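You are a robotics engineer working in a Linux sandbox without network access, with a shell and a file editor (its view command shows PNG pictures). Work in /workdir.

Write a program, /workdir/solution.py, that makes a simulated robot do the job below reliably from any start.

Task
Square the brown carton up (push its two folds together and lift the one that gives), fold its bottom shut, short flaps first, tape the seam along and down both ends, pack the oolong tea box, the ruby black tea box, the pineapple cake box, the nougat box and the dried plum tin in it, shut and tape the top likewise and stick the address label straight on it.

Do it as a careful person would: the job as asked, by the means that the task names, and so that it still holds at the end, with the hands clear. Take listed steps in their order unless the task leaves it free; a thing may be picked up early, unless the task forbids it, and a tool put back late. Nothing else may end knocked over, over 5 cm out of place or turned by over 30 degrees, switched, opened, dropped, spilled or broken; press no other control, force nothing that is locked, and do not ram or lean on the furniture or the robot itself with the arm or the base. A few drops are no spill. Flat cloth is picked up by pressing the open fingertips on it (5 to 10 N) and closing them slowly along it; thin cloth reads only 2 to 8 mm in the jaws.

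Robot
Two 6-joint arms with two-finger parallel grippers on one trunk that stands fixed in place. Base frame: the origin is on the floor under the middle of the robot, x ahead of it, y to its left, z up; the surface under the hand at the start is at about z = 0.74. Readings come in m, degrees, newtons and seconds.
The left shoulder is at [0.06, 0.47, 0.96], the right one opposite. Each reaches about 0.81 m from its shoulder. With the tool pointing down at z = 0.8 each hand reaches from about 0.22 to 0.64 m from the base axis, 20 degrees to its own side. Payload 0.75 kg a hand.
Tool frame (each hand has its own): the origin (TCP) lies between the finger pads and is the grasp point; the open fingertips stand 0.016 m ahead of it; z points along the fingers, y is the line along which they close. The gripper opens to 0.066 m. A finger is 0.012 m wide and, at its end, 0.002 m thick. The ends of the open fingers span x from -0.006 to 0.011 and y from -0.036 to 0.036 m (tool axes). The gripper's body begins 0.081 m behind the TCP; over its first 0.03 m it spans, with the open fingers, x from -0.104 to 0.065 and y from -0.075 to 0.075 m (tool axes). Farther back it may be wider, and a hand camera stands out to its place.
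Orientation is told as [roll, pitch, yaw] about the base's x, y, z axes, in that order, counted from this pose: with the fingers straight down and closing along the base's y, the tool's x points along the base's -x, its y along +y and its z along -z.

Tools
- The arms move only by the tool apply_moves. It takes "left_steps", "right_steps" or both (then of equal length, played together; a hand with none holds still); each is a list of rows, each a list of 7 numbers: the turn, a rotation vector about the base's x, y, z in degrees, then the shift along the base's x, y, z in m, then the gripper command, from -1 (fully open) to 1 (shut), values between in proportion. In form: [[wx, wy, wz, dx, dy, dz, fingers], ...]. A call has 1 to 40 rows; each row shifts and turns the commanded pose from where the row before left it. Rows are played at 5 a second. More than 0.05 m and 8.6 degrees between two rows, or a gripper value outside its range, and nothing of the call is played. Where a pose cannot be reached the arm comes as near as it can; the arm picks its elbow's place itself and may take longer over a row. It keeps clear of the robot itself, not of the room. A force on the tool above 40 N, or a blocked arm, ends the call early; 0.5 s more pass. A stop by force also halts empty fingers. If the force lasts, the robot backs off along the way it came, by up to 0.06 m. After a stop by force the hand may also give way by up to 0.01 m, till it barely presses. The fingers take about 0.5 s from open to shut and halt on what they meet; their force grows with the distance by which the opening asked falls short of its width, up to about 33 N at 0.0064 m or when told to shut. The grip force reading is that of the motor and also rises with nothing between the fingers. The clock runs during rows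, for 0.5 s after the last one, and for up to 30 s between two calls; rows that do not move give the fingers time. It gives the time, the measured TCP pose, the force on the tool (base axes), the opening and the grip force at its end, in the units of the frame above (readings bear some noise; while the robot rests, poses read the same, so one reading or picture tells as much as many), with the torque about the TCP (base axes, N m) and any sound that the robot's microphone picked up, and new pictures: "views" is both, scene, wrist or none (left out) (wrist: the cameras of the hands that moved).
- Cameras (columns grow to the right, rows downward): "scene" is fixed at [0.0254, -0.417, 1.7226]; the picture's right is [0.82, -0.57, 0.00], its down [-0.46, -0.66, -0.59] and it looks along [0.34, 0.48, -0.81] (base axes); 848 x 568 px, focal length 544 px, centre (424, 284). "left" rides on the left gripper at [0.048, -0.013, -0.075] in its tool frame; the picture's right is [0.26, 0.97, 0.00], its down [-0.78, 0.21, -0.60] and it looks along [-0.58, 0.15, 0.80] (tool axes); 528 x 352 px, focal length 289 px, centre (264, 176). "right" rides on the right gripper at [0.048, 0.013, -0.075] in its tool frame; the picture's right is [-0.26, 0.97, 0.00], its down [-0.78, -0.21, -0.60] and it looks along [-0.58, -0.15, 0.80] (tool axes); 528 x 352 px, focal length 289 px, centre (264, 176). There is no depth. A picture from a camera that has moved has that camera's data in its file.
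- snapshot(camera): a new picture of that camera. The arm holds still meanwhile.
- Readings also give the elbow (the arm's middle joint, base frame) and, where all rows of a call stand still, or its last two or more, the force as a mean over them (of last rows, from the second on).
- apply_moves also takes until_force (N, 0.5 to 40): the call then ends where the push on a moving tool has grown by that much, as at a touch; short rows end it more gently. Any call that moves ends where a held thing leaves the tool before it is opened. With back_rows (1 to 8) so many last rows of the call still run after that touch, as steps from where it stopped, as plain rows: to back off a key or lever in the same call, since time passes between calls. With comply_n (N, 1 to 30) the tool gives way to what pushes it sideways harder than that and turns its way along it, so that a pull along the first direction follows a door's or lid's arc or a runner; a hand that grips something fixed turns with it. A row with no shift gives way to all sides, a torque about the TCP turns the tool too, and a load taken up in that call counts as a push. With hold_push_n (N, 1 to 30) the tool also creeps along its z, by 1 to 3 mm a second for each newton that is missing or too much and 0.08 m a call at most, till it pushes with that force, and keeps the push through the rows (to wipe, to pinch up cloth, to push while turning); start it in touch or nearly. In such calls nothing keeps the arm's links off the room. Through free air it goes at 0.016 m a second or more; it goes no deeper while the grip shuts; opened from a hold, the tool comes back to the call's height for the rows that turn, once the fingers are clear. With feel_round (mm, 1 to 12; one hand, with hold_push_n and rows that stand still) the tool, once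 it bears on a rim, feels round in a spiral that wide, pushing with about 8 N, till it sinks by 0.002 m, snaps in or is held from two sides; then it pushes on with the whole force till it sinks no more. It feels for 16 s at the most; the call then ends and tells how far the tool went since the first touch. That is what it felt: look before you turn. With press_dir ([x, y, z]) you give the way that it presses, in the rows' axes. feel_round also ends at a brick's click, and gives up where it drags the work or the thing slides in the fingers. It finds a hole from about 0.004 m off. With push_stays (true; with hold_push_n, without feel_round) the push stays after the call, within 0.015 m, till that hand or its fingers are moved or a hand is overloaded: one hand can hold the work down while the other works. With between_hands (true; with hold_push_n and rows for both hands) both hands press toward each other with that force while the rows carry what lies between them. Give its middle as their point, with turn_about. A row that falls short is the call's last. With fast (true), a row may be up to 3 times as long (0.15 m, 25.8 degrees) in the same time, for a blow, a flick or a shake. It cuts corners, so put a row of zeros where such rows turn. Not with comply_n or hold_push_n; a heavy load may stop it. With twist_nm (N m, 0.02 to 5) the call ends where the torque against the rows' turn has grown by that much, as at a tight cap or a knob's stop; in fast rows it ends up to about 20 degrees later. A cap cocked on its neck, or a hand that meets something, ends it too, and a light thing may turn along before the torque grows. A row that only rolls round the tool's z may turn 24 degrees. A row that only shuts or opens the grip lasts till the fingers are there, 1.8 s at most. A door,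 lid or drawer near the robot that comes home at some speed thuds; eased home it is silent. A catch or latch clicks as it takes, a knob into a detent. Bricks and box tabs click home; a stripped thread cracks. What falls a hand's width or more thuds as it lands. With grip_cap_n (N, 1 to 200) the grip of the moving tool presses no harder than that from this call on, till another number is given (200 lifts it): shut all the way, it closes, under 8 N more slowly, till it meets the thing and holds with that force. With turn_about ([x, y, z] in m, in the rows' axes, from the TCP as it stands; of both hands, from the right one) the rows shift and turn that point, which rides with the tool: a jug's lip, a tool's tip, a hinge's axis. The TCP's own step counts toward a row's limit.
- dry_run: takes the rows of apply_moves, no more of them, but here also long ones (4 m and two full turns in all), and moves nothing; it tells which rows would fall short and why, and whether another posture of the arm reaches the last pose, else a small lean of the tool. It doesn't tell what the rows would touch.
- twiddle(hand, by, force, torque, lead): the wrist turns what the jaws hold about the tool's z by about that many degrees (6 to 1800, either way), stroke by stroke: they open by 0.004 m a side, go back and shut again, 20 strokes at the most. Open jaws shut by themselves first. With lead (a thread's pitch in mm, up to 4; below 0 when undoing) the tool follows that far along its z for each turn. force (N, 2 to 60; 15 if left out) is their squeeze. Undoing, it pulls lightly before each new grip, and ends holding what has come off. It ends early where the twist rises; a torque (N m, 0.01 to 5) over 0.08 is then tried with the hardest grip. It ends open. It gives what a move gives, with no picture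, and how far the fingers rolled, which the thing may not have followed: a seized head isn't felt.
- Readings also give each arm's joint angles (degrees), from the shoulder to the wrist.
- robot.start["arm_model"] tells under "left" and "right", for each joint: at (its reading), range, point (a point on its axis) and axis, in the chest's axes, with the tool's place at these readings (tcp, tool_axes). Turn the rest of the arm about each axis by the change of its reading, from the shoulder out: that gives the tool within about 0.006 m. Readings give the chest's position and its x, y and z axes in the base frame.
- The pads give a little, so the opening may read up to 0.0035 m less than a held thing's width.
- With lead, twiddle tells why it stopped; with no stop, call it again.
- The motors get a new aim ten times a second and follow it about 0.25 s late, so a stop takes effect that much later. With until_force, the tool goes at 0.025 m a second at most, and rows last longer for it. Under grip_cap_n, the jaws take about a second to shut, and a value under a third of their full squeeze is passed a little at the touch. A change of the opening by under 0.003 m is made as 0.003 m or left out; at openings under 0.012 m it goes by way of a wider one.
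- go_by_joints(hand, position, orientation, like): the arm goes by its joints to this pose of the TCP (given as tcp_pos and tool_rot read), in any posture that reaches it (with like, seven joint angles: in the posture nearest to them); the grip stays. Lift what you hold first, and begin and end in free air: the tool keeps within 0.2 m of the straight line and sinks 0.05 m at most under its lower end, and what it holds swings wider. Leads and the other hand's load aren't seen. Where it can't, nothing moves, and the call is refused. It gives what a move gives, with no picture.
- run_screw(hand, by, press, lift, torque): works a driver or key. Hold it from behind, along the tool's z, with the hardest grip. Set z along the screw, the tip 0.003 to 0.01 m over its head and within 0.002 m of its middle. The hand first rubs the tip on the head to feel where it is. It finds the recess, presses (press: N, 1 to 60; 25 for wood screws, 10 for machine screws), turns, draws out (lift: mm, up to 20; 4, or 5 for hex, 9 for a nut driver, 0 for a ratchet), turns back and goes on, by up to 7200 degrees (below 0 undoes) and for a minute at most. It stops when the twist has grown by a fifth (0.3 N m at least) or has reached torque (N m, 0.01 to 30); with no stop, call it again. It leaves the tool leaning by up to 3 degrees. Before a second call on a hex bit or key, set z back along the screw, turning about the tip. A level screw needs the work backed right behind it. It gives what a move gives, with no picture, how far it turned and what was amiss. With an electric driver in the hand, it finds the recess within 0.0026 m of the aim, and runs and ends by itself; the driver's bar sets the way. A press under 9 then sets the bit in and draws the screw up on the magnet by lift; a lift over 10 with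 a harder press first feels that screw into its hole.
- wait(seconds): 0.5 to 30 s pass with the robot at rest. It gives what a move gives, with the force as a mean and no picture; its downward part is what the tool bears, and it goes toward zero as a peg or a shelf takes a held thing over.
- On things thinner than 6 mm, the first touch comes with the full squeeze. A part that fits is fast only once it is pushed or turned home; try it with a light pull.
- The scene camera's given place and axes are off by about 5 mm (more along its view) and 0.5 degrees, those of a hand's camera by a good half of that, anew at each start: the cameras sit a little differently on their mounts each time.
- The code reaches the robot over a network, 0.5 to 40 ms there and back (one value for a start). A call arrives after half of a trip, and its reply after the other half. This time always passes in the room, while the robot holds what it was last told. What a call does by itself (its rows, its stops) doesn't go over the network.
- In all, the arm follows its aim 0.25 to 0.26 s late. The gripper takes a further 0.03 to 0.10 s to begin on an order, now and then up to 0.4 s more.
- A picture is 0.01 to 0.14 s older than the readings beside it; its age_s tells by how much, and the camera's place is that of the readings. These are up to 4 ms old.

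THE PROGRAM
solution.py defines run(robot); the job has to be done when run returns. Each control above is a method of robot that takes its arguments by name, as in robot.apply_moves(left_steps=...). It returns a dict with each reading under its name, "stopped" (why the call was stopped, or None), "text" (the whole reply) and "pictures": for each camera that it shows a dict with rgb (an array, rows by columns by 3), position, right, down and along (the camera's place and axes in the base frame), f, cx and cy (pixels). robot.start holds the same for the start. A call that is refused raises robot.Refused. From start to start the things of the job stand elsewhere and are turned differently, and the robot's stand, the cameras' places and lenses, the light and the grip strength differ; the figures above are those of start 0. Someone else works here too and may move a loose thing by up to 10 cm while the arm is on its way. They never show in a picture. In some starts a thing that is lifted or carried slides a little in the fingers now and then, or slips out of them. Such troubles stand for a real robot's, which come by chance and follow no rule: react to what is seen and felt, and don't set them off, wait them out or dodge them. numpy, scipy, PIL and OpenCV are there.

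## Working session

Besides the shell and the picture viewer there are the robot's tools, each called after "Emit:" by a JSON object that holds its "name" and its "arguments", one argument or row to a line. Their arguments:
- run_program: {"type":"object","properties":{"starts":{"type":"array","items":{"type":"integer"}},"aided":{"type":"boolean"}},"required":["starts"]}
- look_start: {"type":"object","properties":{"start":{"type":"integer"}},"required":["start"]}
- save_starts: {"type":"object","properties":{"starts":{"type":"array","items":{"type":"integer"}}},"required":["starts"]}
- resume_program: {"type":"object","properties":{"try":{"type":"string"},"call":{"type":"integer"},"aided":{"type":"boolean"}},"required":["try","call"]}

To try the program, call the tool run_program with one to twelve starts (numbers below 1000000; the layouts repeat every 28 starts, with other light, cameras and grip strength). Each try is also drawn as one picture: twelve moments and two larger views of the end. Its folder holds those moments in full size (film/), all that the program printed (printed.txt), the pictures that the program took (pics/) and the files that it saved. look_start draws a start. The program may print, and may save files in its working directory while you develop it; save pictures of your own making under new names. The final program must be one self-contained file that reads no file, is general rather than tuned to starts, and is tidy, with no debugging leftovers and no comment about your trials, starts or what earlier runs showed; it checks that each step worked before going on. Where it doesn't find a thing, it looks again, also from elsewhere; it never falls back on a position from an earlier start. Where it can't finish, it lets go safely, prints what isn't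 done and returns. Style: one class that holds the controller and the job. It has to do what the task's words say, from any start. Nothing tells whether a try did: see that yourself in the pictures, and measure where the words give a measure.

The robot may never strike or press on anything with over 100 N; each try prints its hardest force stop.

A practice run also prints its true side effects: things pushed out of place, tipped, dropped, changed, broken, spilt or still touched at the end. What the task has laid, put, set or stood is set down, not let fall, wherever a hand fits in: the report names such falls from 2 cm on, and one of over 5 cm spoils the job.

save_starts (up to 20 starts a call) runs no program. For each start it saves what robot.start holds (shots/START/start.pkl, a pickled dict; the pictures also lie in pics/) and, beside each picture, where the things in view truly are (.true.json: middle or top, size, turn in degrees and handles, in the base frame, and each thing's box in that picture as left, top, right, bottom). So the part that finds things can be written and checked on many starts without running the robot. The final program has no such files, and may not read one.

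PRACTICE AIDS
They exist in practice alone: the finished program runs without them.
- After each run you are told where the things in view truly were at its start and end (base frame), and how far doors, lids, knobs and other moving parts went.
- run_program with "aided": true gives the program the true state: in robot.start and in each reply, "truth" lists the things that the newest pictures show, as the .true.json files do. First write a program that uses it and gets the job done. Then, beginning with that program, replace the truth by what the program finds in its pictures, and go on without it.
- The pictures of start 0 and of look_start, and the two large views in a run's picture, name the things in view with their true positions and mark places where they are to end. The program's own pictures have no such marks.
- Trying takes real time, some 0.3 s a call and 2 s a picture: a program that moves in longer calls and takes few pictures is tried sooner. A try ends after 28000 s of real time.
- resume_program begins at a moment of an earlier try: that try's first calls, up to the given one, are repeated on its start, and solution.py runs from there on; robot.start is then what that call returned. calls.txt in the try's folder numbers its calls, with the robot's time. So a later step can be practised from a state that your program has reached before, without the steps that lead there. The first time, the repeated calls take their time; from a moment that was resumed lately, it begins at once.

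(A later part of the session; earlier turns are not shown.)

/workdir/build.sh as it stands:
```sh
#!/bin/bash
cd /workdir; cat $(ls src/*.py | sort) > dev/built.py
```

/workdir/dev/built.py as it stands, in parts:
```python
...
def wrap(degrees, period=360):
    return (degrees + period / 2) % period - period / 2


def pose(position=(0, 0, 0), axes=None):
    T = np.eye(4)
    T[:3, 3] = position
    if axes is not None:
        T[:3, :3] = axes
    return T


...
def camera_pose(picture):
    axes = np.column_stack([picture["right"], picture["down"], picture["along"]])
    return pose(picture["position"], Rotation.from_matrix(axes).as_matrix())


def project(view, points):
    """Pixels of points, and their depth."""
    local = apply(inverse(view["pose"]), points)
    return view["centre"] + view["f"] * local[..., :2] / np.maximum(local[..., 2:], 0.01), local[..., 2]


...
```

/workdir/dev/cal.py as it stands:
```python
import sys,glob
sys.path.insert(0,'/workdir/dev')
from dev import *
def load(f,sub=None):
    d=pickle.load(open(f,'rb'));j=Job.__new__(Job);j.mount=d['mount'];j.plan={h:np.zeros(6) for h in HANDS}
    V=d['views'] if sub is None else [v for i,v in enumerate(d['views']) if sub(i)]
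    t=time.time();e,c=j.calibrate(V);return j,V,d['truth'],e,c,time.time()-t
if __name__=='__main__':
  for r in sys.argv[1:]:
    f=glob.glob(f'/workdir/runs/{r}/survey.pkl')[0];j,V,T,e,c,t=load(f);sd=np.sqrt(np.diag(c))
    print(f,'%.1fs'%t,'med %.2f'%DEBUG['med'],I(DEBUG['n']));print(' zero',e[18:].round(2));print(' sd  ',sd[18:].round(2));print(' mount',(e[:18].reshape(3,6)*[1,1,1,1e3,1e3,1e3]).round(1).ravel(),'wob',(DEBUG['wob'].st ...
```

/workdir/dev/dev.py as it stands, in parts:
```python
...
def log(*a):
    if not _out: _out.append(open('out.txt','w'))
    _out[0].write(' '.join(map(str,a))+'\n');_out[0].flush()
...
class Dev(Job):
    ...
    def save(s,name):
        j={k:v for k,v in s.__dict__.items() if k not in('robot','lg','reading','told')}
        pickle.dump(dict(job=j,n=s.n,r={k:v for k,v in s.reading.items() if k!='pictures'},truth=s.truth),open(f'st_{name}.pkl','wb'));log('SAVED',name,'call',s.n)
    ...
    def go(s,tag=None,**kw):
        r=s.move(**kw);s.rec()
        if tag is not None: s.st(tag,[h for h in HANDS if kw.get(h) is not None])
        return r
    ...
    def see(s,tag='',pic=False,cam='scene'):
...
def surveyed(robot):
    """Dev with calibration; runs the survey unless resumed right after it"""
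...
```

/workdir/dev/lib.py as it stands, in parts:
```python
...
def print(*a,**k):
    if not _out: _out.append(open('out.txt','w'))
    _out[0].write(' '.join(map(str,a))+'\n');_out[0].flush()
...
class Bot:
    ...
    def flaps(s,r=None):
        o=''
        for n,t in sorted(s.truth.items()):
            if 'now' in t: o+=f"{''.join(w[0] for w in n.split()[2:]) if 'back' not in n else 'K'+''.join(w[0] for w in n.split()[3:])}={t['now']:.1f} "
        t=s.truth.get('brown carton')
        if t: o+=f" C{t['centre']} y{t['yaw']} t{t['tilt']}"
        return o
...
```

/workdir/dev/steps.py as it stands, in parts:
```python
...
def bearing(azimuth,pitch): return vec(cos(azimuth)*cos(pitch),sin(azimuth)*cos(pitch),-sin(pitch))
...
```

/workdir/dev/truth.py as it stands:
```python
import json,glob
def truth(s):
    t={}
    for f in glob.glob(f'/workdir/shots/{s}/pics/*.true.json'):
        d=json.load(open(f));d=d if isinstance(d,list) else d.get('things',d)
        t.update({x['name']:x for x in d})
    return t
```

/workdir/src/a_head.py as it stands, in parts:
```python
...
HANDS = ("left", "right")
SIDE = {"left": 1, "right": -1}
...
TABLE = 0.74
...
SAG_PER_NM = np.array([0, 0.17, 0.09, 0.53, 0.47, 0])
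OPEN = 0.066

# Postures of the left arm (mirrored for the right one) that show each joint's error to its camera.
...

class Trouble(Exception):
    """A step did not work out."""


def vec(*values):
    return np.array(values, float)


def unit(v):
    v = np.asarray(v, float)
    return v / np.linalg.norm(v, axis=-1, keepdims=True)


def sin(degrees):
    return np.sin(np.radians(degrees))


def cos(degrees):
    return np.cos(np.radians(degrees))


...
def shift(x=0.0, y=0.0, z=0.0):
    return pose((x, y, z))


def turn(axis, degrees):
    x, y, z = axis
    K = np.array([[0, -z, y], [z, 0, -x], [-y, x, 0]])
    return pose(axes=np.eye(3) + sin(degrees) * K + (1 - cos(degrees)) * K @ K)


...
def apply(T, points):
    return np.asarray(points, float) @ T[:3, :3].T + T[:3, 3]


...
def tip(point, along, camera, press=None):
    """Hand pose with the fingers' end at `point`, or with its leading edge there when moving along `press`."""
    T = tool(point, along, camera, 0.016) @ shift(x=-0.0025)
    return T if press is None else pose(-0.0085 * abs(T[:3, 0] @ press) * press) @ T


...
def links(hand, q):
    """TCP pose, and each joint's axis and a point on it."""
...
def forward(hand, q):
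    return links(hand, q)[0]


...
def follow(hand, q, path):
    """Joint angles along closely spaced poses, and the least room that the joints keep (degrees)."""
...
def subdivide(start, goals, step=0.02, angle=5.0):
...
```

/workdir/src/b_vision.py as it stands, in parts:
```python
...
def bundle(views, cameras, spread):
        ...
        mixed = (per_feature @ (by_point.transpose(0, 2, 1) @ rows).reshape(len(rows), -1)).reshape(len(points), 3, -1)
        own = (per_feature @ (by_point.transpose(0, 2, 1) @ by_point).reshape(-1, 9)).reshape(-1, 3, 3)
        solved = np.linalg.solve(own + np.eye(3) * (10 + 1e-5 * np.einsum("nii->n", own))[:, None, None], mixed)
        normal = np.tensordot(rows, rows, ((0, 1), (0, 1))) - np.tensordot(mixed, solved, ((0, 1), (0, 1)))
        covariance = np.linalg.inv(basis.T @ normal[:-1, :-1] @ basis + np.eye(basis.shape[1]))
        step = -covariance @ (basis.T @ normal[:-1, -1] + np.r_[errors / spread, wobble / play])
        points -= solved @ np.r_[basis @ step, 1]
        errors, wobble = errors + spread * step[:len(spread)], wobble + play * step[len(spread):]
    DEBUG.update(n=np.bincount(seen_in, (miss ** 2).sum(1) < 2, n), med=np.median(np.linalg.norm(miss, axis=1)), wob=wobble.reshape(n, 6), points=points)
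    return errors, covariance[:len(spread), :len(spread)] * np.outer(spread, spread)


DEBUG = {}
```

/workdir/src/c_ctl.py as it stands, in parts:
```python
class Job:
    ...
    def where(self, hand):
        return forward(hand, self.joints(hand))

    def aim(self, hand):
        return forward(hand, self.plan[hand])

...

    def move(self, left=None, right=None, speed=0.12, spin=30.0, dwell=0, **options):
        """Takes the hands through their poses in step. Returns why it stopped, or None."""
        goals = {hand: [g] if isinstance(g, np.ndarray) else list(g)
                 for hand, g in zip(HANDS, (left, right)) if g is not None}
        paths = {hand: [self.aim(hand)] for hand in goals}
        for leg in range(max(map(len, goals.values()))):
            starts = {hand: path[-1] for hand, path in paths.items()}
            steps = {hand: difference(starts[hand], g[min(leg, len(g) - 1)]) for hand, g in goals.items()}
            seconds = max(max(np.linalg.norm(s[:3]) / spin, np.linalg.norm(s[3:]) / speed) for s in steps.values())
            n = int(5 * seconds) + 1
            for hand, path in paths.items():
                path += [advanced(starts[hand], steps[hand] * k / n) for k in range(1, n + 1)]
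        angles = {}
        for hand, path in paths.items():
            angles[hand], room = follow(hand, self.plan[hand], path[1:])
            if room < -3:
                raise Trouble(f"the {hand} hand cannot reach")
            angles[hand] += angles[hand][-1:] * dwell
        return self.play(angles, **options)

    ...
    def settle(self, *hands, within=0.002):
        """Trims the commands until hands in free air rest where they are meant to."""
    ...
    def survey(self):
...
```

```bash
cd /workdir; python3 - <<'E'
import re
s=open('src/a_head.py').read()
s=s.replace("OPEN = 0.066\n","YIELD_PER_NM = np.array([0.36, 0.36, 0.36, 0.8, 0.8, 0.8])\nOPEN = 0.066\n",1)
open('src/a_head.py','w').write(s)
s=open('src/c_ctl.py').read()
s=s.replace('''    def move(self, left''','''    def pressing(self, hand, T, force):
        """The pose to go to so that the fingers' end, held back at T, presses with this force."""
        q = follow(hand, self.plan[hand], subdivide(self.aim(hand), [T]))[0][-1]
        _, axes, points = links(hand, q)
        return forward(hand, q + YIELD_PER_NM * (np.cross(axes, apply(T, 0.016 * Z) - points) @ force))

    def move(self, left''',1)
open('src/c_ctl.py','w').write(s)
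E
./build.sh
cat > solution.py <<'E'
import sys; sys.path.insert(0,'/workdir/dev')
from steps import *
def run(robot):
    b=surveyed(robot);b.see();t=b.truth['brown carton'];F=shift(*t['centre'][:2],0)@turn(Z,t['yaw']+90)
    def fin(h,y,z,r): return F@shift(0,y,z)@turn(Y,-10)@tip((0,0,0),bearing(-90*SIDE[h],90-r),-X)
    def both(tag,rl,rr,f,a,**k):
        C=vec(0,-.11-.15*cos(a),.7435+.15*sin(a));d=unit(C-(0,.11,.7435))
        r=b.go(tag,left=b.pressing('left',fin('left',.112,.7415,rl),f*d-2*Z),right=b.pressing('right',fin('right',C[1]-.005,C[2]-.005,rr),-f*d),speed=.04,dwell=2);b.see()
        tips=[apply(b.where(h),.016*Z) for h in HANDS];log('    dist %.1f'%(1000*np.linalg.norm(tips[0]-tips[1])),'lw',b.truth['brown carton left wall']['now'])
    b.opening.update(left=0,right=0)
    b.go(left=fin('left',.13,.84,25),right=fin('right',-.275,.84,0))
    for rl,rr in((25,0),(25,12),(10,0)):
        b.go(left=fin('left',.125,.755,rl),right=fin('right',-.278,.755,rr),speed=.08);b.settle(*HANDS)
        b.go('table',left=fin('left',.125,.740,rl),right=fin('right',-.278,.742,rr),speed=.03)
        for f,a in((4,2),(14,2),(20,2),(20,12),(25,12),(10,2)): both(f'{rl},{rr} f{f} a{a}',rl,rr,f,a)
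        b.go(left=fin('left',.125,.742,rl),right=fin('right',-.278,.744,rr),speed=.04);b.see()
        t=b.truth['brown carton'];F=shift(*t['centre'][:2],0)@turn(Z,t['yaw']+90)
    pickle.dump(b.recs,open('recs.pkl','wb'))
E
python3 dev/fake.py 059_start0 33 | tail -5
```

```text
[81] 75s 10,0 f14 a2 l:(474,246,770) q(-26,33,105,-12,28,-14) m37 r:(469,-73,793) q(46,48,72,-8,50,49) m22 
[83] 75s 10,0 f20 a2 l:(474,237,774) q(-27,33,105,-13,27,-14) m37 r:(466,-61,799) q(47,47,71,-7,49,49) m23 
[85] 75s 10,0 f20 a12 l:(476,236,776) q(-27,33,105,-13,27,-14) m37 r:(461,-61,820) q(47,46,71,-7,52,49) m24 
[87] 75s 10,0 f25 a12 l:(476,229,780) q(-27,32,104,-13,27,-14) m38 r:(459,-51,825) q(48,45,70,-6,52,49) m25 
[89] 75s 10,0 f10 a2 l:(460,263,746) q(-25,33,106,-12,28,-14) m37 r:(465,-95,759) q(45,48,72,-8,50,49) m22 
```

Emit:
{"name": "resume_program", "arguments": {
  "try": "059_start0",
  "call": 33,
  "aided": true
}}

```text
start 0: the program ran to its end; ended at 129 s after 55 calls; force stops 0; side effects: none; picture: runs/061_start0/film.png
truly, at the start (base frame, m): brown carton middle [0.47, 0.155, 0.742], turned -90.0 degrees; oolong tea box middle [0.555, 0.452, 0.766], turned -92.0 degrees; brown carton inside top [0.425, 0.155, 0.818], turned -90.0 degrees; ruby black tea box middle [0.551, 0.358, 0.766], turned -92.0 degrees; pineapple cake box middle [0.442, 0.456, 0.764], turned -92.0 degrees; nougat box middle [0.438, 0.362, 0.764], turned -92.0 degrees; dried plum tin middle [0.343, 0.413, 0.766], turned -92.0 degrees; address label middle [0.419, -0.387, 0.815], turned -91.0 degrees; label feeder middle [0.445, -0.388, 0.777], turned -91.0 degrees; white parts board middle [0.455, 0.409, 0.743], turned -92.0 degrees; brown carton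 left bottom flap middle [0.385, 0.19, 0.748], turned to 0.0 degrees (shut 90.0, open 0.0); brown carton front bottom flap middle [0.381, 0.155, 0.742], turned to 0.0 degrees (shut 90.0, open 0.0); brown carton left wall middle [0.47, 0.19, 0.748], turned to 2.0 degrees (shut 90.0, open 0.0); red tape gun middle [0.492, -0.218, 0.769], turned 3.0 degrees; brown carton left top flap middle [0.555, 0.19, 0.748], turned to 0.0 degrees (shut 90.0, open 0.0); brown carton front top flap middle [0.559, 0.155, 0.742], turned to 0.0 degrees (shut 90.0, open 0.0)
truly, at the end (base frame, m): brown carton middle [0.494, 0.197, 0.745], turned -87.0 degrees; oolong tea box middle [0.553, 0.446, 0.766], turned -89.0 degrees; brown carton inside top [0.45, 0.192, 0.822], turned -87.0 degrees; ruby black tea box middle [0.554, 0.352, 0.766], turned -89.0 degrees; pineapple cake box middle [0.44, 0.445, 0.764], turned -89.0 degrees; nougat box middle [0.442, 0.368, 0.764], turned -89.0 degrees; dried plum tin middle [0.344, 0.397, 0.766], turned -89.0 degrees; address label middle [0.419, -0.387, 0.815], turned -91.0 degrees; white parts board middle [0.456, 0.398, 0.743], turned -89.0 degrees; brown carton left wall middle [0.492, 0.232, 0.753], turned to 2.3 degrees (shut 90.0, open 0.0); brown carton right bottom flap middle [0.42, 0.008, 0.743], turned to 0.5 degrees (shut 90.0, open 0.0); brown carton left bottom flap middle [0.407, 0.227, 0.754], turned to -0.3 degrees (shut 90.0, open 0.0); brown carton back wall middle [0.502, 0.047, 0.75], turned to 177.7 degrees (shut 90.0, open 0.0); red tape gun middle [0.492, -0.218, 0.769], turned 3.0 degrees; brown carton left top flap middle [0.577, 0.237, 0.753], turned to 0.0 degrees (shut 90.0, open 0.0); brown carton back bottom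 flap middle [0.414, 0.042, 0.75], turned to -0.1 degrees (shut 90.0, open 0.0)
truly, parts that move: brown carton left bottom flap turns from 90 (shut) to 0 (open) degrees: 0 at the start, -0.3 to 0 on the way, -0.3 at the end; brown carton front bottom flap turns from 90 (shut) to 0 (open) degrees: 0 at the start, 0 to 0.7 on the way, 0.7 at the end; brown carton left wall turns from 90 (shut) to 0 (open) degrees: 2 at the start, 2 to 16.8 on the way, 2.3 at the end; brown carton left top flap turns from 90 (shut) to 0 (open) degrees: 0 at the start, 0 to 0 on the way, 0 at the end; brown carton front top flap turns from 90 (shut) to 0 (open) degrees: 0 at the start, 0 to 0.1 on the way, 0.1 at the end; brown carton right wall turns from 90 (shut) to 0 (open) degrees: 2 at the start, 2 to 16.8 on the way, 2.3 at the end; brown carton back wall turns from 90 (shut) to 0 (open) degrees: 178 at the start, 163.2 to 178 on the way, 177.7 at the end; brown carton back bottom flap turns from 90 (shut) to 0 (open) degrees: 0 at the start, -0.1 to 0 on the way, -0.1 at the end
```

```bash
cd /workdir; cut -c1-200 $(ls -d runs/* | tail -1)/out.txt
```

```text
       carton(470,155,742,-90,0) lw=2 
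[39] 88s table l:(471,286,756) e(1,-1,1) r(0,0,0) F(-2,1,3) w0 r:(471,-125,757) e(1,-2,-1) r(0,0,0) F(1,1,2) w0 
[40] 90s 25,0 f4 a2 l:(471,279,756) e(4,10,1) r(0,-1,1) F(-6,12,16) w0 r:(468,-102,764) e(-1,0,0) r(0,0,0) F(-4,-6,2) w0 
       carton(471,164,742,-90,0) Kw=178 rw=2 
    dist 373.5 lw 2.0
[42] 91s 25,0 f14 a2 l:(469,275,756) e(6,19,-3) r(1,0,2) F(-1,18,-2) w0 r:(474,-104,766) e(10,-23,-8) r(-3,1,-1) F(-1,-18,-2) w0 
       carton(472,162,743,-89,0) 
    dist 371.4 lw 2.0
[44] 93s 25,0 f20 a2 l:(469,274,757) e(8,27,-5) r(1,0,3) F(-2,26,-3) w0 r:(478,-104,767) e(16,-35,-13) r(-4,1,-2) F(0,-25,-2) w0 
    dist 370.5 lw 3.4
[46] 94s 25,0 f20 a12 l:(469,273,758) e(7,26,-6) r(1,0,3) F(-1,23,-4) w0 r:(479,-101,793) e(19,-33,-8) r(-3,0,-2) F(0,-22,-1) w0 
       carton(474,160,743,-88,0) Kw=166 lw=14 rw=14 
    dist 368.5 lw 13.7
[48] 96s 25,0 f25 a12 l:(470,273,759) e(9,33,-8) r(1,0,4) F(2,29,-4) w0 r:(484,-99,800) e(28,-41,-5) r(-4,0,-2) F(3,-28,2) w0 
       carton(476,160,743,-88,1) Kw=163 lw=17 rw=17 
    dist 367.1 lw 16.8
[50] 98s 25,0 f10 a2 l:(467,273,757) e(2,12,-1) r(0,0,2) F(2,7,9) w0 r:(475,-104,766) e(8,-15,-3) r(-1,0,-1) F(2,-6,1) w0 
       carton(471,161,742,-89,0) Kw=177 lw=3 rw=3 
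    dist 370.4 lw 3.0
       carton(469,175,742,-89,0) 
[57] 103s table l:(471,302,762) e(4,-5,8) r(-1,-1,0) F(-6,-3,14) w0 r:(475,-103,758) e(1,3,0) r(0,0,0) F(-3,-3,1) w0 
[58] 105s 25,12 f4 a2 l:(467,292,756) e(4,3,2) r(0,-1,0) F(-4,6,7) w0 r:(472,-87,764) e(0,-2,0) r(-1,0,0) F(-5,-7,2) w0 
       carton(472,180,742,-89,0) nougat(439,366,764,-92,0) 
    dist 369.2 lw 2.0
[60] 106s 25,12 f14 a2 l:(469,291,758) e(9,15,0) r(1,-1,2) F(-3,18,-2) w0 r:(479,-89,766) e(10,-22,-9) r(-2,1,-1) F(1,-17,-1) w0 
       carton(475,179,743,-88,0) 
    dist 369.3 lw 3.3
[62] 108s 25,12 f20 a2 l:(470,291,759) e(12,24,-2) r(1,-1,3) F(-4,27,-1) w0 r:(481,-88,767) e(15,-33,-14) r(-3,1,-2) F(0,-25,-1) w0 
    dist 369.0 lw 4.0
[64] 109s 25,12 f20 a12 l:(470,290,760) e(11,23,-3) r(1,0,3) F(-1,22,-3) w0 r:(482,-86,792) e(19,-32,-10) r(-3,0,-2) F(1,-22,-1) w0 
       carton(477,177,744,-87,1) Kw=166 lw=14 rw=14 
    dist 366.7 lw 13.5
[66] 111s 25,12 f25 a12 l:(471,291,760) e(13,31,-6) r(1,0,4) F(-1,28,-2) w0 r:(487,-83,798) e(27,-38,-8) r(-3,0,-2) F(-2,-30,1) w0 
       carton(479,179,744,-87,1) Kw=164 lw=16 rw=16 
    dist 366.1 lw 15.9
[68] 113s 25,12 f10 a2 l:(468,291,757) e(7,10,0) r(0,0,2) F(3,7,12) w0 r:(478,-88,765) e(8,-14,-5) r(-1,0,0) F(1,-6,1) w0 
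       carton(474,179,742,-88,0) Kw=178 lw=2 rw=2 
    dist 369.0 lw 2.1
       carton(469,192,742,-89,0) nougat(439,374,764,-92,0) 
[74] 117s table l:(469,319,764) e(3,0,8) r(0,-1,0) F(-10,4,16) w0 r:(472,-88,756) e(-1,-2,-2) r(-1,0,0) F(1,2,1) w0 
[75] 119s 10,0 f4 a2 l:(471,307,764) e(6,4,8) r(0,-1,0) F(-5,9,13) w0 r:(469,-68,762) e(-2,-4,-2) r(-1,0,0) F(-6,-10,3) w0 
       carton(486,198,745,-86,2) tin(344,395,766,-89,0) nougat(441,362,764,-90,0) tea(553,444,766,-89,0) cake(440,443,764,-89,0) tea(554,350,766,-89,0) board(456,396,743,-89,0) 
    dist 371.8 lw 2.0
[77] 121s 10,0 f14 a2 l:(475,306,765) e(9,18,4) r(1,-1,1) F(1,18,-1) w0 r:(478,-67,767) e(12,-24,-7) r(-3,0,-1) F(1,-16,-2) w0 
       carton(497,198,746,-86,2) Kw=176 lw=4 rw=4 
    dist 370.7 lw 4.0
[79] 122s 10,0 f20 a2 l:(475,307,765) e(9,26,1) r(1,-1,1) F(-1,26,-2) w0 r:(481,-67,768) e(19,-36,-13) r(-4,0,-2) F(6,-19,-2) w0 
    dist 370.7 lw 4.3
[81] 124s 10,0 f20 a12 l:(476,306,767) e(9,26,1) r(1,0,1) F(-4,25,-2) w0 r:(479,-64,795) e(20,-34,-6) r(-4,0,-1) F(-2,-25,0) w0 
       Kw=165 lw=15 rw=15 
    dist 368.2 lw 15.2
[83] 125s 10,0 f25 a12 l:(478,307,767) e(10,33,-2) r(2,0,2) F(-3,30,0) w0 r:(484,-63,799) e(29,-42,-7) r(-4,0,-2) F(-1,-29,3) w0 
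       carton(501,198,746,-86,2) 
    dist 367.7 lw 16.5
[85] 127s 10,0 f10 a2 l:(474,306,764) e(9,12,5) r(1,-1,1) F(3,9,12) w0 r:(474,-68,763) e(6,-16,-7) r(-2,0,-1) F(-1,-8,2) w0 
       carton(496,198,745,-87,2) Kw=178 lw=2 rw=2 
    dist 370.9 lw 2.2
       carton(494,197,745,-87,2) tin(344,397,766,-89,0) nougat(442,368,764,-89,0) tea(553,446,766,-89,0) cake(440,445,764,-89,0) tea(554,352,766,-89,0) board(456,398,743,-89,0) 
```

```bash
cd /workdir; python3 - <<'E'
import pickle,numpy as np
from PIL import Image
V=pickle.load(open('runs/059_start16/survey.pkl','rb'))['views']
M=Image.new('RGB',(1400,5*187))
for i,v in enumerate(V):
    M.paste(Image.fromarray(v['rgb']).resize((280,187),Image.LANCZOS),(280*(i%5),187*(i//5)))
M.save('v/m.png')
E
python3 - <<'E'
import sys;sys.path.insert(0,'/workdir/dev')
from truth import *
for s in range(28):
    t=truth(s);c=t['brown carton']['centre']
    def f(n):
        if n not in t: return '    -     '
        x=t[n];return '(%3.0f,%4.0f,%4.0f)'%(x['centre'][0]*1000,x['centre'][1]*1000,x['yaw'])
    print(s,f('brown carton'),f('red tape gun'),f('label feeder'),f('white parts board'))
E
```

```text
0 (470, 155, -90) (492,-218,   3) (445,-388, -91) (455, 409, -92)
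1 (423, 102, -90)     -          -      (411, 385,-102)
2 (470, 155, -90)     -          -      (451, 433, -91)
3 (473, 102, -89)     -          -      (463, 346, -96)
4 (470,   5, -90)     -          -      (472, 258, -77)
5 (470, 105, -90)     -          -      (468, 338, -86)
6 (470,   5, -90)     -          -          -     
7 (470, 105, -90)     -          -      (437, 344, -92)
8 (420, 155, -90)     -          -          -     
9 (520, 155, -90)     -          -          -     
10 (470, 105, -90)     -          -      (472, 366, -93)
11 (420, 105, -90)     -          -      (415, 374, -99)
12 (520, 155, -90) (510,-213,   7)     -      (506, 398, -93)
13 (420, 155, -90) (420,-210,  10)     -          -     
14 (475, 169, -90) (489,-231,   4)     -      (458, 409, -85)
15 (420,  55, -90)     -          -      (404, 321, -84)
16 (420, 205, -90) (423,-159,   2)     -          -     
17 (420, 105, -90)     -          -      (424, 349, -85)
18 (420,  55, -90)     -          -      (418, 338,-100)
19 (470, 105, -90)     -          -      (481, 378,-109)
20 (420, 155, -90) (420,-210,  10) (463,-376, -85) (414, 383, -91)
21 (520, 155, -90) (506,-223,   2)     -      (489, 404, -90)
22 (470, 155, -90) (492,-197,   2)     -          -     
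23 (420, 205, -90) (410,-152,   6)     -      (399, 470, -94)
24 (420, 155, -90)     -          -      (431, 437, -89)
25 (420,  55, -90)     -          -      (396, 297, -91)
26 (470, 205, -90) (497,-153,   3)     -          -     Traceback (most recent call last):
  File "<stdin>", line 4, in <module>
KeyError: 'brown carton'
```

View /workdir/v/m.png

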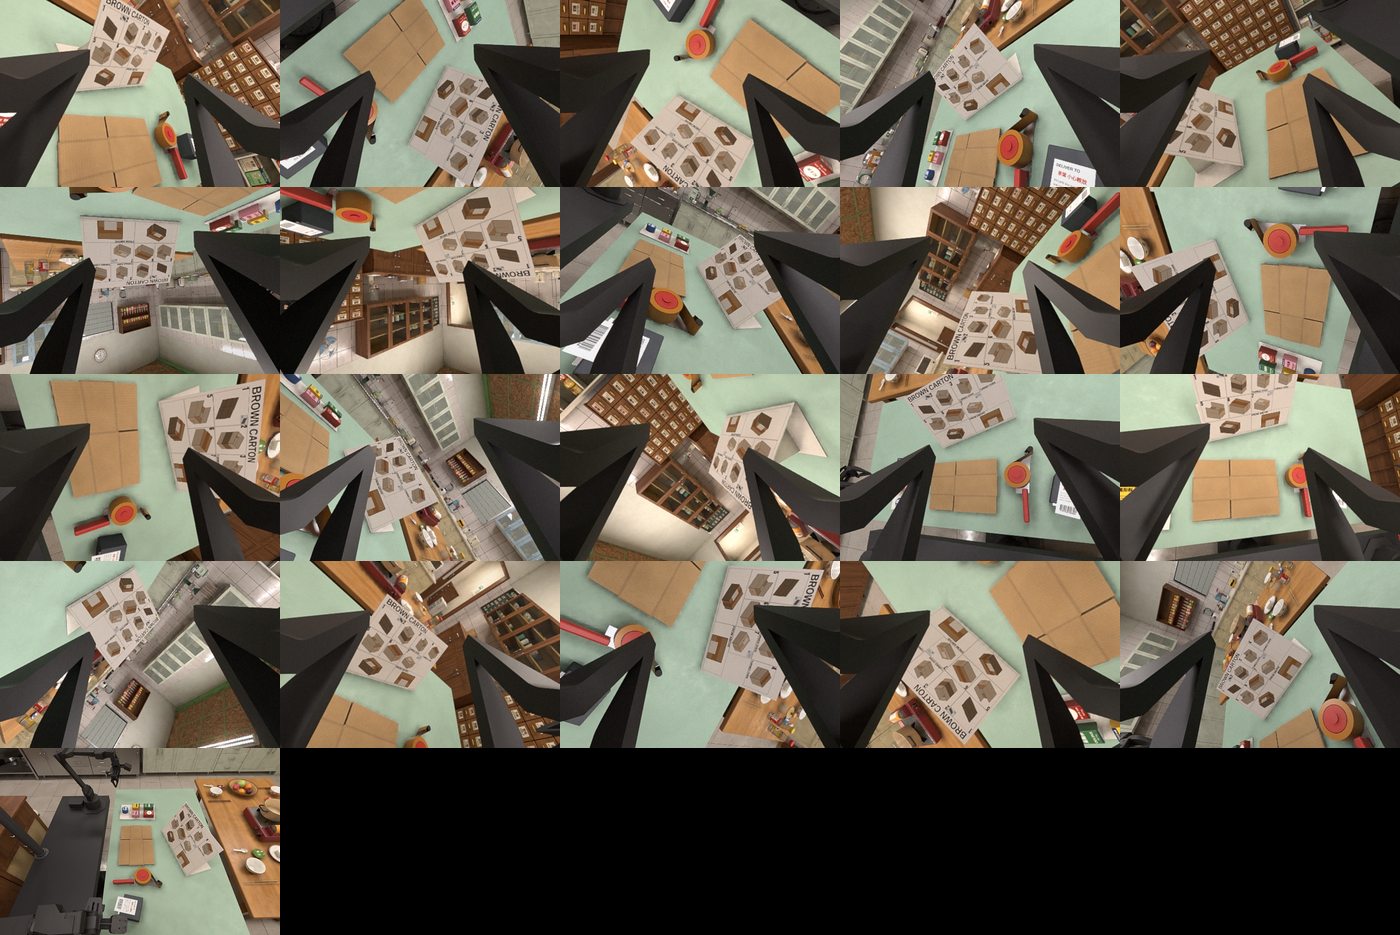

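```bash
cd /workdir; cat > dev/colors.py <<'E'
import sys;sys.path.insert(0,'/workdir/dev')
from cal import *
from truth import truth
import json
def startviews(s):
    d=pickle.load(open(f'/workdir/shots/{s}/start.pkl','rb'))
    return [dict(camera=c,rgb=p['rgb'],f=p['f'],centre=vec(p['cx'],p['cy'])-.5,pose=camera_pose(p)) for c,p in d['pictures'].items()]
def cached(r):
    f=f'/workdir/runs/{r}/calviews.pkl'
    if not os.path.exists(f):
        j,V,T,*_=load(f'/workdir/runs/{r}/survey.pkl');pickle.dump((V,T),open(f,'wb'))
    return pickle.load(open(f,'rb'))
if __name__=='__main__':
    sets=[cached(f'059_start{s}') for s in(0,4,16,23)]
    M=Image.new('RGB',(1400,800));k=0
    for V,T in sets:
        for name,R in(('white parts board',.19),('red tape gun',.17),('address label',.1)):
            if name not in T: continue
            c=vec(*T[name]['centre']);best=None
            for v in V[:-1]:
                px,d=project(v,c)
                if d<.05: continue
                r=v['f']*R/d;x,y=px
                if 40<x<490 and 40<y<310:
                    crop=Image.fromarray(v['rgb']).crop((x-r,y-r,x+r,y+r));sc=(np.array(crop).max(2)>80).mean()*min(r,110)**.5
                    if best is None or sc>best[0]: best=(sc,crop)
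            if best and k<15: M.paste(best[1].resize((280,266),Image.LANCZOS),(280*(k%5),266*(k//5)));k+=1
    M.save('v/m.png')
E
python3 dev/colors.py
```

```text
(no output)
```

View /workdir/v/m.png

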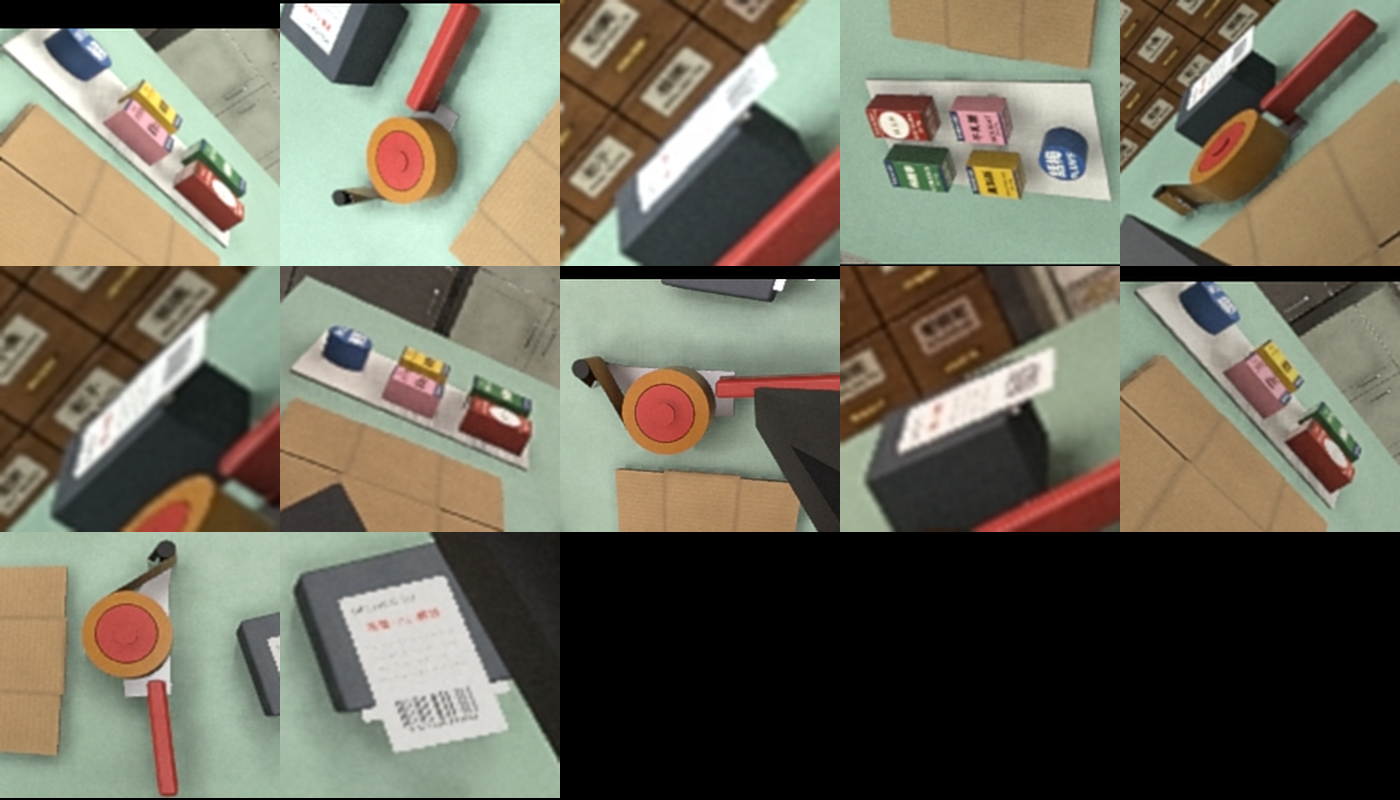

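```bash
cd /workdir; cat > /tmp/c.py <<'E'
import sys;sys.path.insert(0,'/workdir/dev')
from colors import *
rng=np.random.default_rng(0)
sets=[cached(f'059_start{s}') for s in(0,4,16,23)]+[(startviews(s),truth(s)) for s in range(28)]
S={}
for V,T in sets:
    R={}
    for n,t in T.items():
        if n in('brown carton','oolong tea box','ruby black tea box','pineapple cake box','nougat box','dried plum tin','address label'):
            F=shift(*t['centre'][:2],t['foot_top_z'][1])@turn(Z,t['yaw']);R[n]=apply(F,(rng.random((200,3))-.5)*vec(*t['size'][:2],0)*.7)
        if n=='brown carton': R['table']=vec(*t['centre'][:2],.74)+(rng.random((200,3))-.5)*(.04,.3,0)+(-.165,-.07,0)
        if n=='white parts board':
            F=shift(*t['centre'][:2],.747)@turn(Z,t['yaw']);R[n]=apply(F,(rng.random((200,3))-.5)*(.16,.01,0)+(0,-.148,0))
        if n==GUN:
            F=pose(t['centre'])@turn(Z,t['yaw'])@pose(-GC);R['hub']=apply(F,(rng.random((200,3))-.5)*(.035,.035,0)+(-.103,.0605,.027));R['handle']=apply(F,(rng.random((200,3))-.5)*(.08,.006,0)+GH+(0,0,.015))
    for v in V:
        for n,P in R.items():
            px,d=project(v,P);h,w=v['rgb'].shape[:2]
            if d.min()<.05 or px.min()<0 or px[:,0].max()>w-1 or px[:,1].max()>h-1 or abs(unit(P.mean(0)-v['pose'][:3,3])[2])<.6: continue
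            c=v['rgb'][px[:,1].round().astype(int),px[:,0].round().astype(int)].astype(float)
            sat=(c.max(1)-c.min(1))/c.max(1).clip(1)
            if (c.max(1)<85).mean()>.1: continue
            if n not in('address label','white parts board','table'): c=c[sat>=np.median(sat)]
            if n=='address label': c=c[c.sum(1)>=np.median(c.sum(1))]
            m=np.median(c,0);hsv=cv2.cvtColor(np.float32(m/255)[None,None],cv2.COLOR_RGB2HSV)[0,0]
            S.setdefault((n,v['camera']=='scene'),[]).append((wrap(hsv[0]-90)+90,hsv[1]*100,hsv[2]*255))
for k,a in sorted(S.items()):
    a=np.array(a);print('%-20s %d n=%3d'%(k[0],k[1],len(a)),*[nm+I(np.percentile(a[:,i],[0,5,50,95,100])) for i,nm in enumerate('HSV')])
E
python3 /tmp/c.py
```

```text
address label        0 n=  1 H(40,40,40,40,40) S(3,3,3,3,3) V(218,218,218,218,218)
address label        1 n= 19 H(-60,-26,30,147,206) S(0,0,2,9,10) V(220,234,253,255,255)
brown carton         0 n= 38 H(30,31,34,36,37) S(37,38,41,48,52) V(139,149,177,211,216)
brown carton         1 n= 23 H(30,31,33,36,37) S(29,36,45,49,52) V(122,132,166,223,235)
dried plum tin       0 n= 17 H(217,217,219,221,222) S(32,34,47,56,59) V(138,141,158,183,190)
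dried plum tin       1 n= 24 H(30,70,219,223,224) S(5,9,42,55,57) V(91,109,145,224,236)
handle               0 n= 16 H(2,3,4,4,5) S(47,49,63,72,73) V(151,168,200,254,255)
handle               1 n= 10 H(-1,1,5,22,35) S(16,35,67,75,78) V(94,118,186,211,216)
hub                  0 n= 29 H(3,3,3,4,4) S(47,54,65,72,73) V(165,172,208,247,254)
hub                  1 n=  9 H(-1,1,4,5,5) S(55,56,65,70,70) V(186,187,201,218,218)
nougat box           0 n= 31 H(-23,-20,-9,0,1) S(11,16,29,34,36) V(165,166,214,248,253)
nougat box           1 n= 16 H(-33,-18,-2,57,138) S(0,0,33,39,41) V(138,150,182,254,255)
oolong tea box       0 n= 36 H(40,70,124,148,162) S(0,9,29,41,41) V(104,109,144,226,254)
oolong tea box       1 n= 22 H(0,5,117,131,141) S(0,1,36,43,46) V(96,110,126,250,255)
pineapple cake box   0 n= 30 H(43,45,47,59,73) S(10,35,72,79,82) V(174,184,236,254,254)
pineapple cake box   1 n= 18 H(0,0,45,54,57) S(0,0,71,83,86) V(89,137,194,255,255)
ruby black tea box   0 n= 30 H(-2,2,8,13,15) S(16,20,43,64,66) V(155,155,174,218,232)
ruby black tea box   1 n= 23 H(-1,1,8,15,132) S(13,27,51,69,73) V(131,132,172,241,253)
table                0 n= 12 H(96,98,132,145,145) S(11,12,15,16,16) V(152,162,202,232,234)
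table                1 n= 16 H(97,97,125,155,174) S(11,12,15,18,22) V(135,144,183,237,250)
white parts board    0 n=  6 H(51,57,89,132,140) S(2,2,3,6,7) V(196,197,212,228,229)
white parts board    1 n= 16 H(0,22,48,135,139) S(0,1,12,15,15) V(146,154,206,237,255)
```

```bash
cd /workdir; python3 - <<'E'
s=open('src/b_vision.py').read()
s=s.replace('''    DEBUG.update(n=np.bincount(seen_in, (miss ** 2).sum(1) < 2, n), med=np.median(np.linalg.norm(miss, axis=1)), wob=wobble.reshape(n, 6), points=points)
''','').replace('''

DEBUG = {}
''','')
open('src/b_vision.py','w').write(s.rstrip()+'\n\n\n')
E
cat > src/b_wfit.py <<'E'
def hsv_of(view):
    smooth = cv2.GaussianBlur(np.float32(view["rgb"]) / 255, (0, 0), 0.6)
    return cv2.split(cv2.cvtColor(smooth, cv2.COLOR_RGB2HSV))


def evidence(view, colours):
    """Per pixel: 1 for one of these colours, -1 for another, 0 where the dark robot may be in the way."""
    h, s, v = hsv_of(view)
    result = np.float32((v < 0.12) | (v < 0.42) & (s < 0.25)) - 1
    for name in colours:
        (h0, h1), (s0, s1), v0 = COLOURS[name]
        result[((h - h0) % 360 <= h1 - h0) & (s >= s0) & (s <= s1) & (v >= v0)] = 1
    if "white" in colours:
        result[result == 0] = -0.6
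    return result


def outlines(view, parts):
    """Pixels of the convex parts' corners, and for each part the corners that make its outline."""
    pixels = np.float32(project(view, np.concatenate(parts))[0].clip(-3000, 3000))
    ends = np.cumsum([len(part) for part in parts])
    return pixels, [end - len(part) + cv2.convexHull(pixels[end - len(part):end], returnPoints=False)[:, 0]
                    for part, end in zip(parts, ends)]


def silhouette(view, parts, shrink=1):
    pixels, hulls = outlines(view, parts)
    mask = np.zeros(np.array(view["rgb"].shape[:2]) // shrink, np.uint8)
    for hull in hulls:
        cv2.fillConvexPoly(mask, np.int32(((pixels[hull] + 0.5) / shrink - 0.5) * 16), 1, cv2.LINE_8, 4)
    return mask


def sample(image, pixels):
    return cv2.remap(image, np.float32(pixels), None, cv2.INTER_LINEAR, borderValue=0)


def edge_misses(view, image, shapes, reach):
    """How far out the seen edge lies along the outline of shapes[0] (nan: none there), and how far out
    each further shape moves that outline. Hidden stretches are left out."""
    pixels, hulls = outlines(view, shapes[0])
    a, b = np.concatenate(hulls), np.concatenate([np.roll(hull, -1) for hull in hulls])
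    counts = np.int32(np.linalg.norm(pixels[b] - pixels[a], axis=1).clip(0, 600) / 4 + 0.5)
    t = np.concatenate([(np.arange(n) + 0.5) / max(n, 1) for n in counts])[:, None]
    a, b = np.repeat(a, counts), np.repeat(b, counts)
    if not len(a):
        return np.zeros(0), np.zeros((0, len(shapes) - 1))
    at, out = pixels[a] * (1 - t) + pixels[b] * t, unit(pixels[b] - pixels[a])[:, ::-1] * (1, -1)
    steps = np.arange(-reach - 2.5, reach + 2.6, 0.5)
    lines = at[:, None] + steps[:, None] * out[:, None]
    profile, model = sample(image, lines), sample(np.float32(silhouette(view, shapes[0])), lines)
    free = np.where(steps > 0, np.cumsum((model > 0.5) & (steps > 1.7), 1) == 0, True)
    rise = np.cumsum(profile * free, 1)
    step = 2 * rise[:, 5:-5] - rise[:, :-10] - rise[:, 10:]
    best = (step + 0.1 * rise[:, 5:-5] - 0.02 * np.abs(steps[5:-5])).argmax(1)
    n = np.arange(len(best))
    miss = steps[5 + best] + 0.25 * (rise[n, best + 10] - rise[n, best] + 1)
    miss[step[n, best] < 5.5] = np.nan
    middle = len(steps) // 2
    keep = free[:, middle + 5] & ((np.abs(profile[:, [middle - 5, middle + 5]]).min(1) > 0.5) | np.isfinite(miss))
    moved = np.array([project(view, np.concatenate(shape))[0] - pixels for shape in shapes[1:]])
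    return miss[keep], ((moved[:, a] * (1 - t) + moved[:, b] * t) * out).sum(2).T[keep]


def fit(views, colours, shape, guess, spread, search=True):
    """The values, about guess +- spread, with which the convex parts shape(values) best cover these colours.
    Also returns the share of the outline that lies on an edge, and the values' uncertainty."""
    guess, spread = np.array(guess, float), np.array(spread, float)
    images = [evidence(view, colours) for view in views]
    z = np.zeros(len(guess))
    if search:
        small = [cv2.resize(image, None, fx=0.25, fy=0.25, interpolation=cv2.INTER_AREA) for image in images]
        random, width = np.random.default_rng(0), np.full(len(z), 0.6)

        def cover(candidate):
            parts = shape(guess + spread * candidate)
            return sum((image + 0.5 * (image < 0) * -image)[silhouette(view, parts, 4) > 0].sum()
                       * (np.linalg.norm(parts[0][0] - view["pose"][:3, 3]) / view["f"])
                       for view, image in zip(views, small))

        best = z[None]
        for n in (400, 150, 100, 100):
            best = np.r_[best, best[random.integers(len(best), size=n)] + width * random.normal(size=(n, len(z)))]
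            best = best.clip(-1.3, 1.3)
            best = best[np.argsort([-cover(candidate) for candidate in best])[:6]]
            width = width * 0.45
        z = best[0]
    for reach in (14, 14, 10, 10, 7, 5, 4, 3, 3):
        shapes = [shape(guess + spread * (z + 0.01 * step)) for step in np.eye(len(z) + 1, len(z), -1)]
        miss, moves = map(np.concatenate, zip(*(edge_misses(*pair, shapes, reach) for pair in zip(views, images))))
        found = np.isfinite(miss)
        miss, moves = miss[found], moves[found] * 100
        step = np.zeros(len(z))
        for scale in (reach / 2, reach / 3, reach / 4):
            weight = 0.2 / scale / (1 + ((miss - moves @ step) / scale) ** 2) ** 2
            covariance = np.linalg.inv(moves.T * weight @ moves + np.eye(len(z)))
            step = covariance @ (moves.T * weight @ miss - z)
        z = z + step
    share = (np.abs(miss - moves @ step) < 1.5).sum() / (len(found) + 10)
    return guess + spread * z, share, spread * np.sqrt(np.diag(covariance))


# ---------------------------------------------------------------------- the things' shapes


def block(xs, ys, zs):
    return np.array(list(itertools.product(xs, ys, zs)), float)


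def drum(x, y, radius, zs):
    return np.array([(x + radius * cos(a), y + radius * sin(a), z) for a in range(0, 360, 20) for z in zs])


def placed(x, y, yaw, z=0.0):
    return shift(x, y, z) @ turn(Z, yaw)


def corners(skew):
    """The carton's inner corners about its middle: the ends of the front, left, back and right wall."""
    x, y = HALF_WIDTH * sin(skew), HALF_WIDTH * cos(skew)
    return vec((-x, y - HALF_LENGTH, 0), (-x, y + HALF_LENGTH, 0), (x, HALF_LENGTH - y, 0), (x, -HALF_LENGTH - y, 0))


def carton(skew, upper, legs):
    """The standing carton about its foot. upper: its upper flaps' angles; legs: it stands on its lower flaps."""
    ring, top = corners(skew), (LEG if legs else 0.0) + WALL
    parts = []
    for a, b, angle in zip(ring, np.roll(ring, -1, 0), upper):
        along = unit(b - a)
        out = vec(-along[1], along[0], 0)
        up, face = cos(angle) * Z - sin(angle) * out, cos(angle) * out + sin(angle) * Z
        parts.append(np.array([end + CARD * t * out + z * Z for end in (a, b) for t in (0, 1) for z in (0, top)]))
        parts.append(np.array([end + top * Z + CARD / 2 * out + r * up + CARD * t * face
                               for end in (a + 0.002 * along, b - 0.002 * along) for t in (-0.5, 0.5) for r in (0, FLAP)]))
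    return parts


def lying(x, y, yaw, skew):
    """The frame of the carton's foot while it lies on its front wall, whose middle is at x, y."""
    return placed(x, y, yaw) @ shift(LEG + WALL / 2, -HALF_WIDTH * cos(skew),
                                     TABLE + CARD + HALF_WIDTH * sin(skew)) @ turn(Y, -90)


def moved(T, parts):
    return [apply(T, part) for part in parts]


E
python3 - <<'E'
s=open('/workdir/src/a_head.py').read()
s=s.replace('''

class Trouble''','''
# Carton: half its inner length and width, its card, and the heights of its walls and flaps.
HALF_LENGTH, HALF_WIDTH, CARD, WALL, FLAP, LEG = 0.11, 0.075, 0.0035, 0.101, 0.075, 0.0755

# Hue range, saturation range and least brightness.
COLOURS = {"card": ((20, 43), (0.24, 0.7), 0.14), "red": ((-12, 13), (0.4, 1), 0.14), "pink": ((-45, 2), (0.15, 0.5), 0.3),
           "green": ((95, 175), (0.29, 1), 0.12), "yellow": ((39, 62), (0.4, 1), 0.2), "blue": ((200, 245), (0.27, 1), 0.14),
           "white": ((0, 360), (0, 0.09), 0.58)}


class Trouble''',1)
open('/workdir/src/a_head.py','w').write(s)
E
./build.sh
cat > dev/draw.py <<'E'
from dev import *
from PIL import ImageDraw
def overlay(views,parts,colours=None,w=350,cols=4,out='/workdir/v/m.png',pad=25,add=None):
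    ims=add if add is not None else []
    for v in views:
        m=silhouette(v,parts)
        if m.sum()<30: continue
        ys,xs=np.nonzero(m);cx,cy=(xs.min()+xs.max())/2,(ys.min()+ys.max())/2;r=max(np.ptp(xs),np.ptp(ys))/2+pad;k=w/(2*r)
        A=np.array([[k,0,(r-cx)*k],[0,k,(r-cy)*k]])
        srcs=[v['rgb']]+([np.uint8(np.dstack([evidence(v,colours)]*3)*100+120)] if colours else [])
        for src in srcs:
            im=cv2.warpAffine(src,A,(w,w),flags=cv2.INTER_CUBIC);px,hs=outlines(v,parts)
            for h in hs: cv2.polylines(im,[np.int32((px[h]@A[:,:2].T+A[:,2])*16)],True,(0,80,255),1,cv2.LINE_AA,4)
            ims.append(im)
    if add is None: sheet(ims,cols,out)
    return ims
def sheet(ims,cols=4,out='/workdir/v/m.png'):
    h,w=ims[0].shape[:2];M=np.zeros((h*-(-len(ims)//cols),w*cols,3),np.uint8)
    for i,im in enumerate(ims): M[h*(i//cols):h*(i//cols+1),w*(i%cols):w*(i%cols+1)]=im
    Image.fromarray(M).save(out)
E
cat > /tmp/t.py <<'E'
import sys;sys.path.insert(0,'/workdir/dev')
from colors import *
from draw import *
G={'oolong tea box':('green',.052,.09,.038),'ruby black tea box':('red',.052,.09,.038),'pineapple cake box':('yellow',.052,.068,.034),'nougat box':('pink',.052,.068,.034),'dried plum tin':('blue',.055,0,.038)}
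for s in(0,4,16,23):
    V,T=cached(f'059_start{s}');t=T['brown carton']
    flat=carton(2,[0]*4,True)
    for name,W in(('all',V),('scene',V[-1:]),('two',V[12:14])):
        t0=time.time();p,q,sd=fit(W,['card'],lambda p:moved(lying(*p,2),flat),(.47,.1,0),(.12,.2,25))
        print(s,name,'err',((p-(*t['centre'][:2],t['yaw']+90))*(1e3,1e3,1)).round(1),'q%.2f'%q,(sd*(1e3,1e3,1)).round(1),'%.1fs'%(time.time()-t0))
overlay([V[i] for i in(2,12,13,20)],moved(lying(*p,2),flat),['card'])
E
python3 /tmp/t.py
```

```text
0 all err [ 3.  -3.6 -0.7] q0.76 [0.2 0.2 0.1] 3.0s
0 scene err [ 2.4 -3.6 -0.5] q0.93 [0.7 0.7 0.2] 0.2s
0 two err [-0.4 -1.2  0.1] q0.81 [0.6 0.9 0.2] 0.3s
4 all err [-2.8  0.5  0.2] q0.76 [0.2 0.2 0.1] 3.0s
4 scene err [-1.9 -3.3 -0. ] q0.82 [1.  1.2 0.4] 0.2s
4 two err [-3.9  2.6  0.4] q0.82 [0.8 0.8 0.3] 0.3s
16 all err [1.  1.4 0. ] q0.70 [0.2 0.2 0.1] 3.0s
16 scene err [1.9 2.6 0. ] q0.90 [0.7 0.9 0.3] 0.2s
16 two err [3.  2.6 0.4] q0.85 [0.8 1.  0.3] 0.3s
23 all err [-1.2  3.1  0.5] q0.75 [0.2 0.2 0.1] 3.0s
23 scene err [1.7 0.4 0.4] q0.71 [0.5 0.6 0.2] 0.2s
23 two err [-2.1  3.3  0.8] q0.90 [0.5 1.  0.2] 0.3s
```

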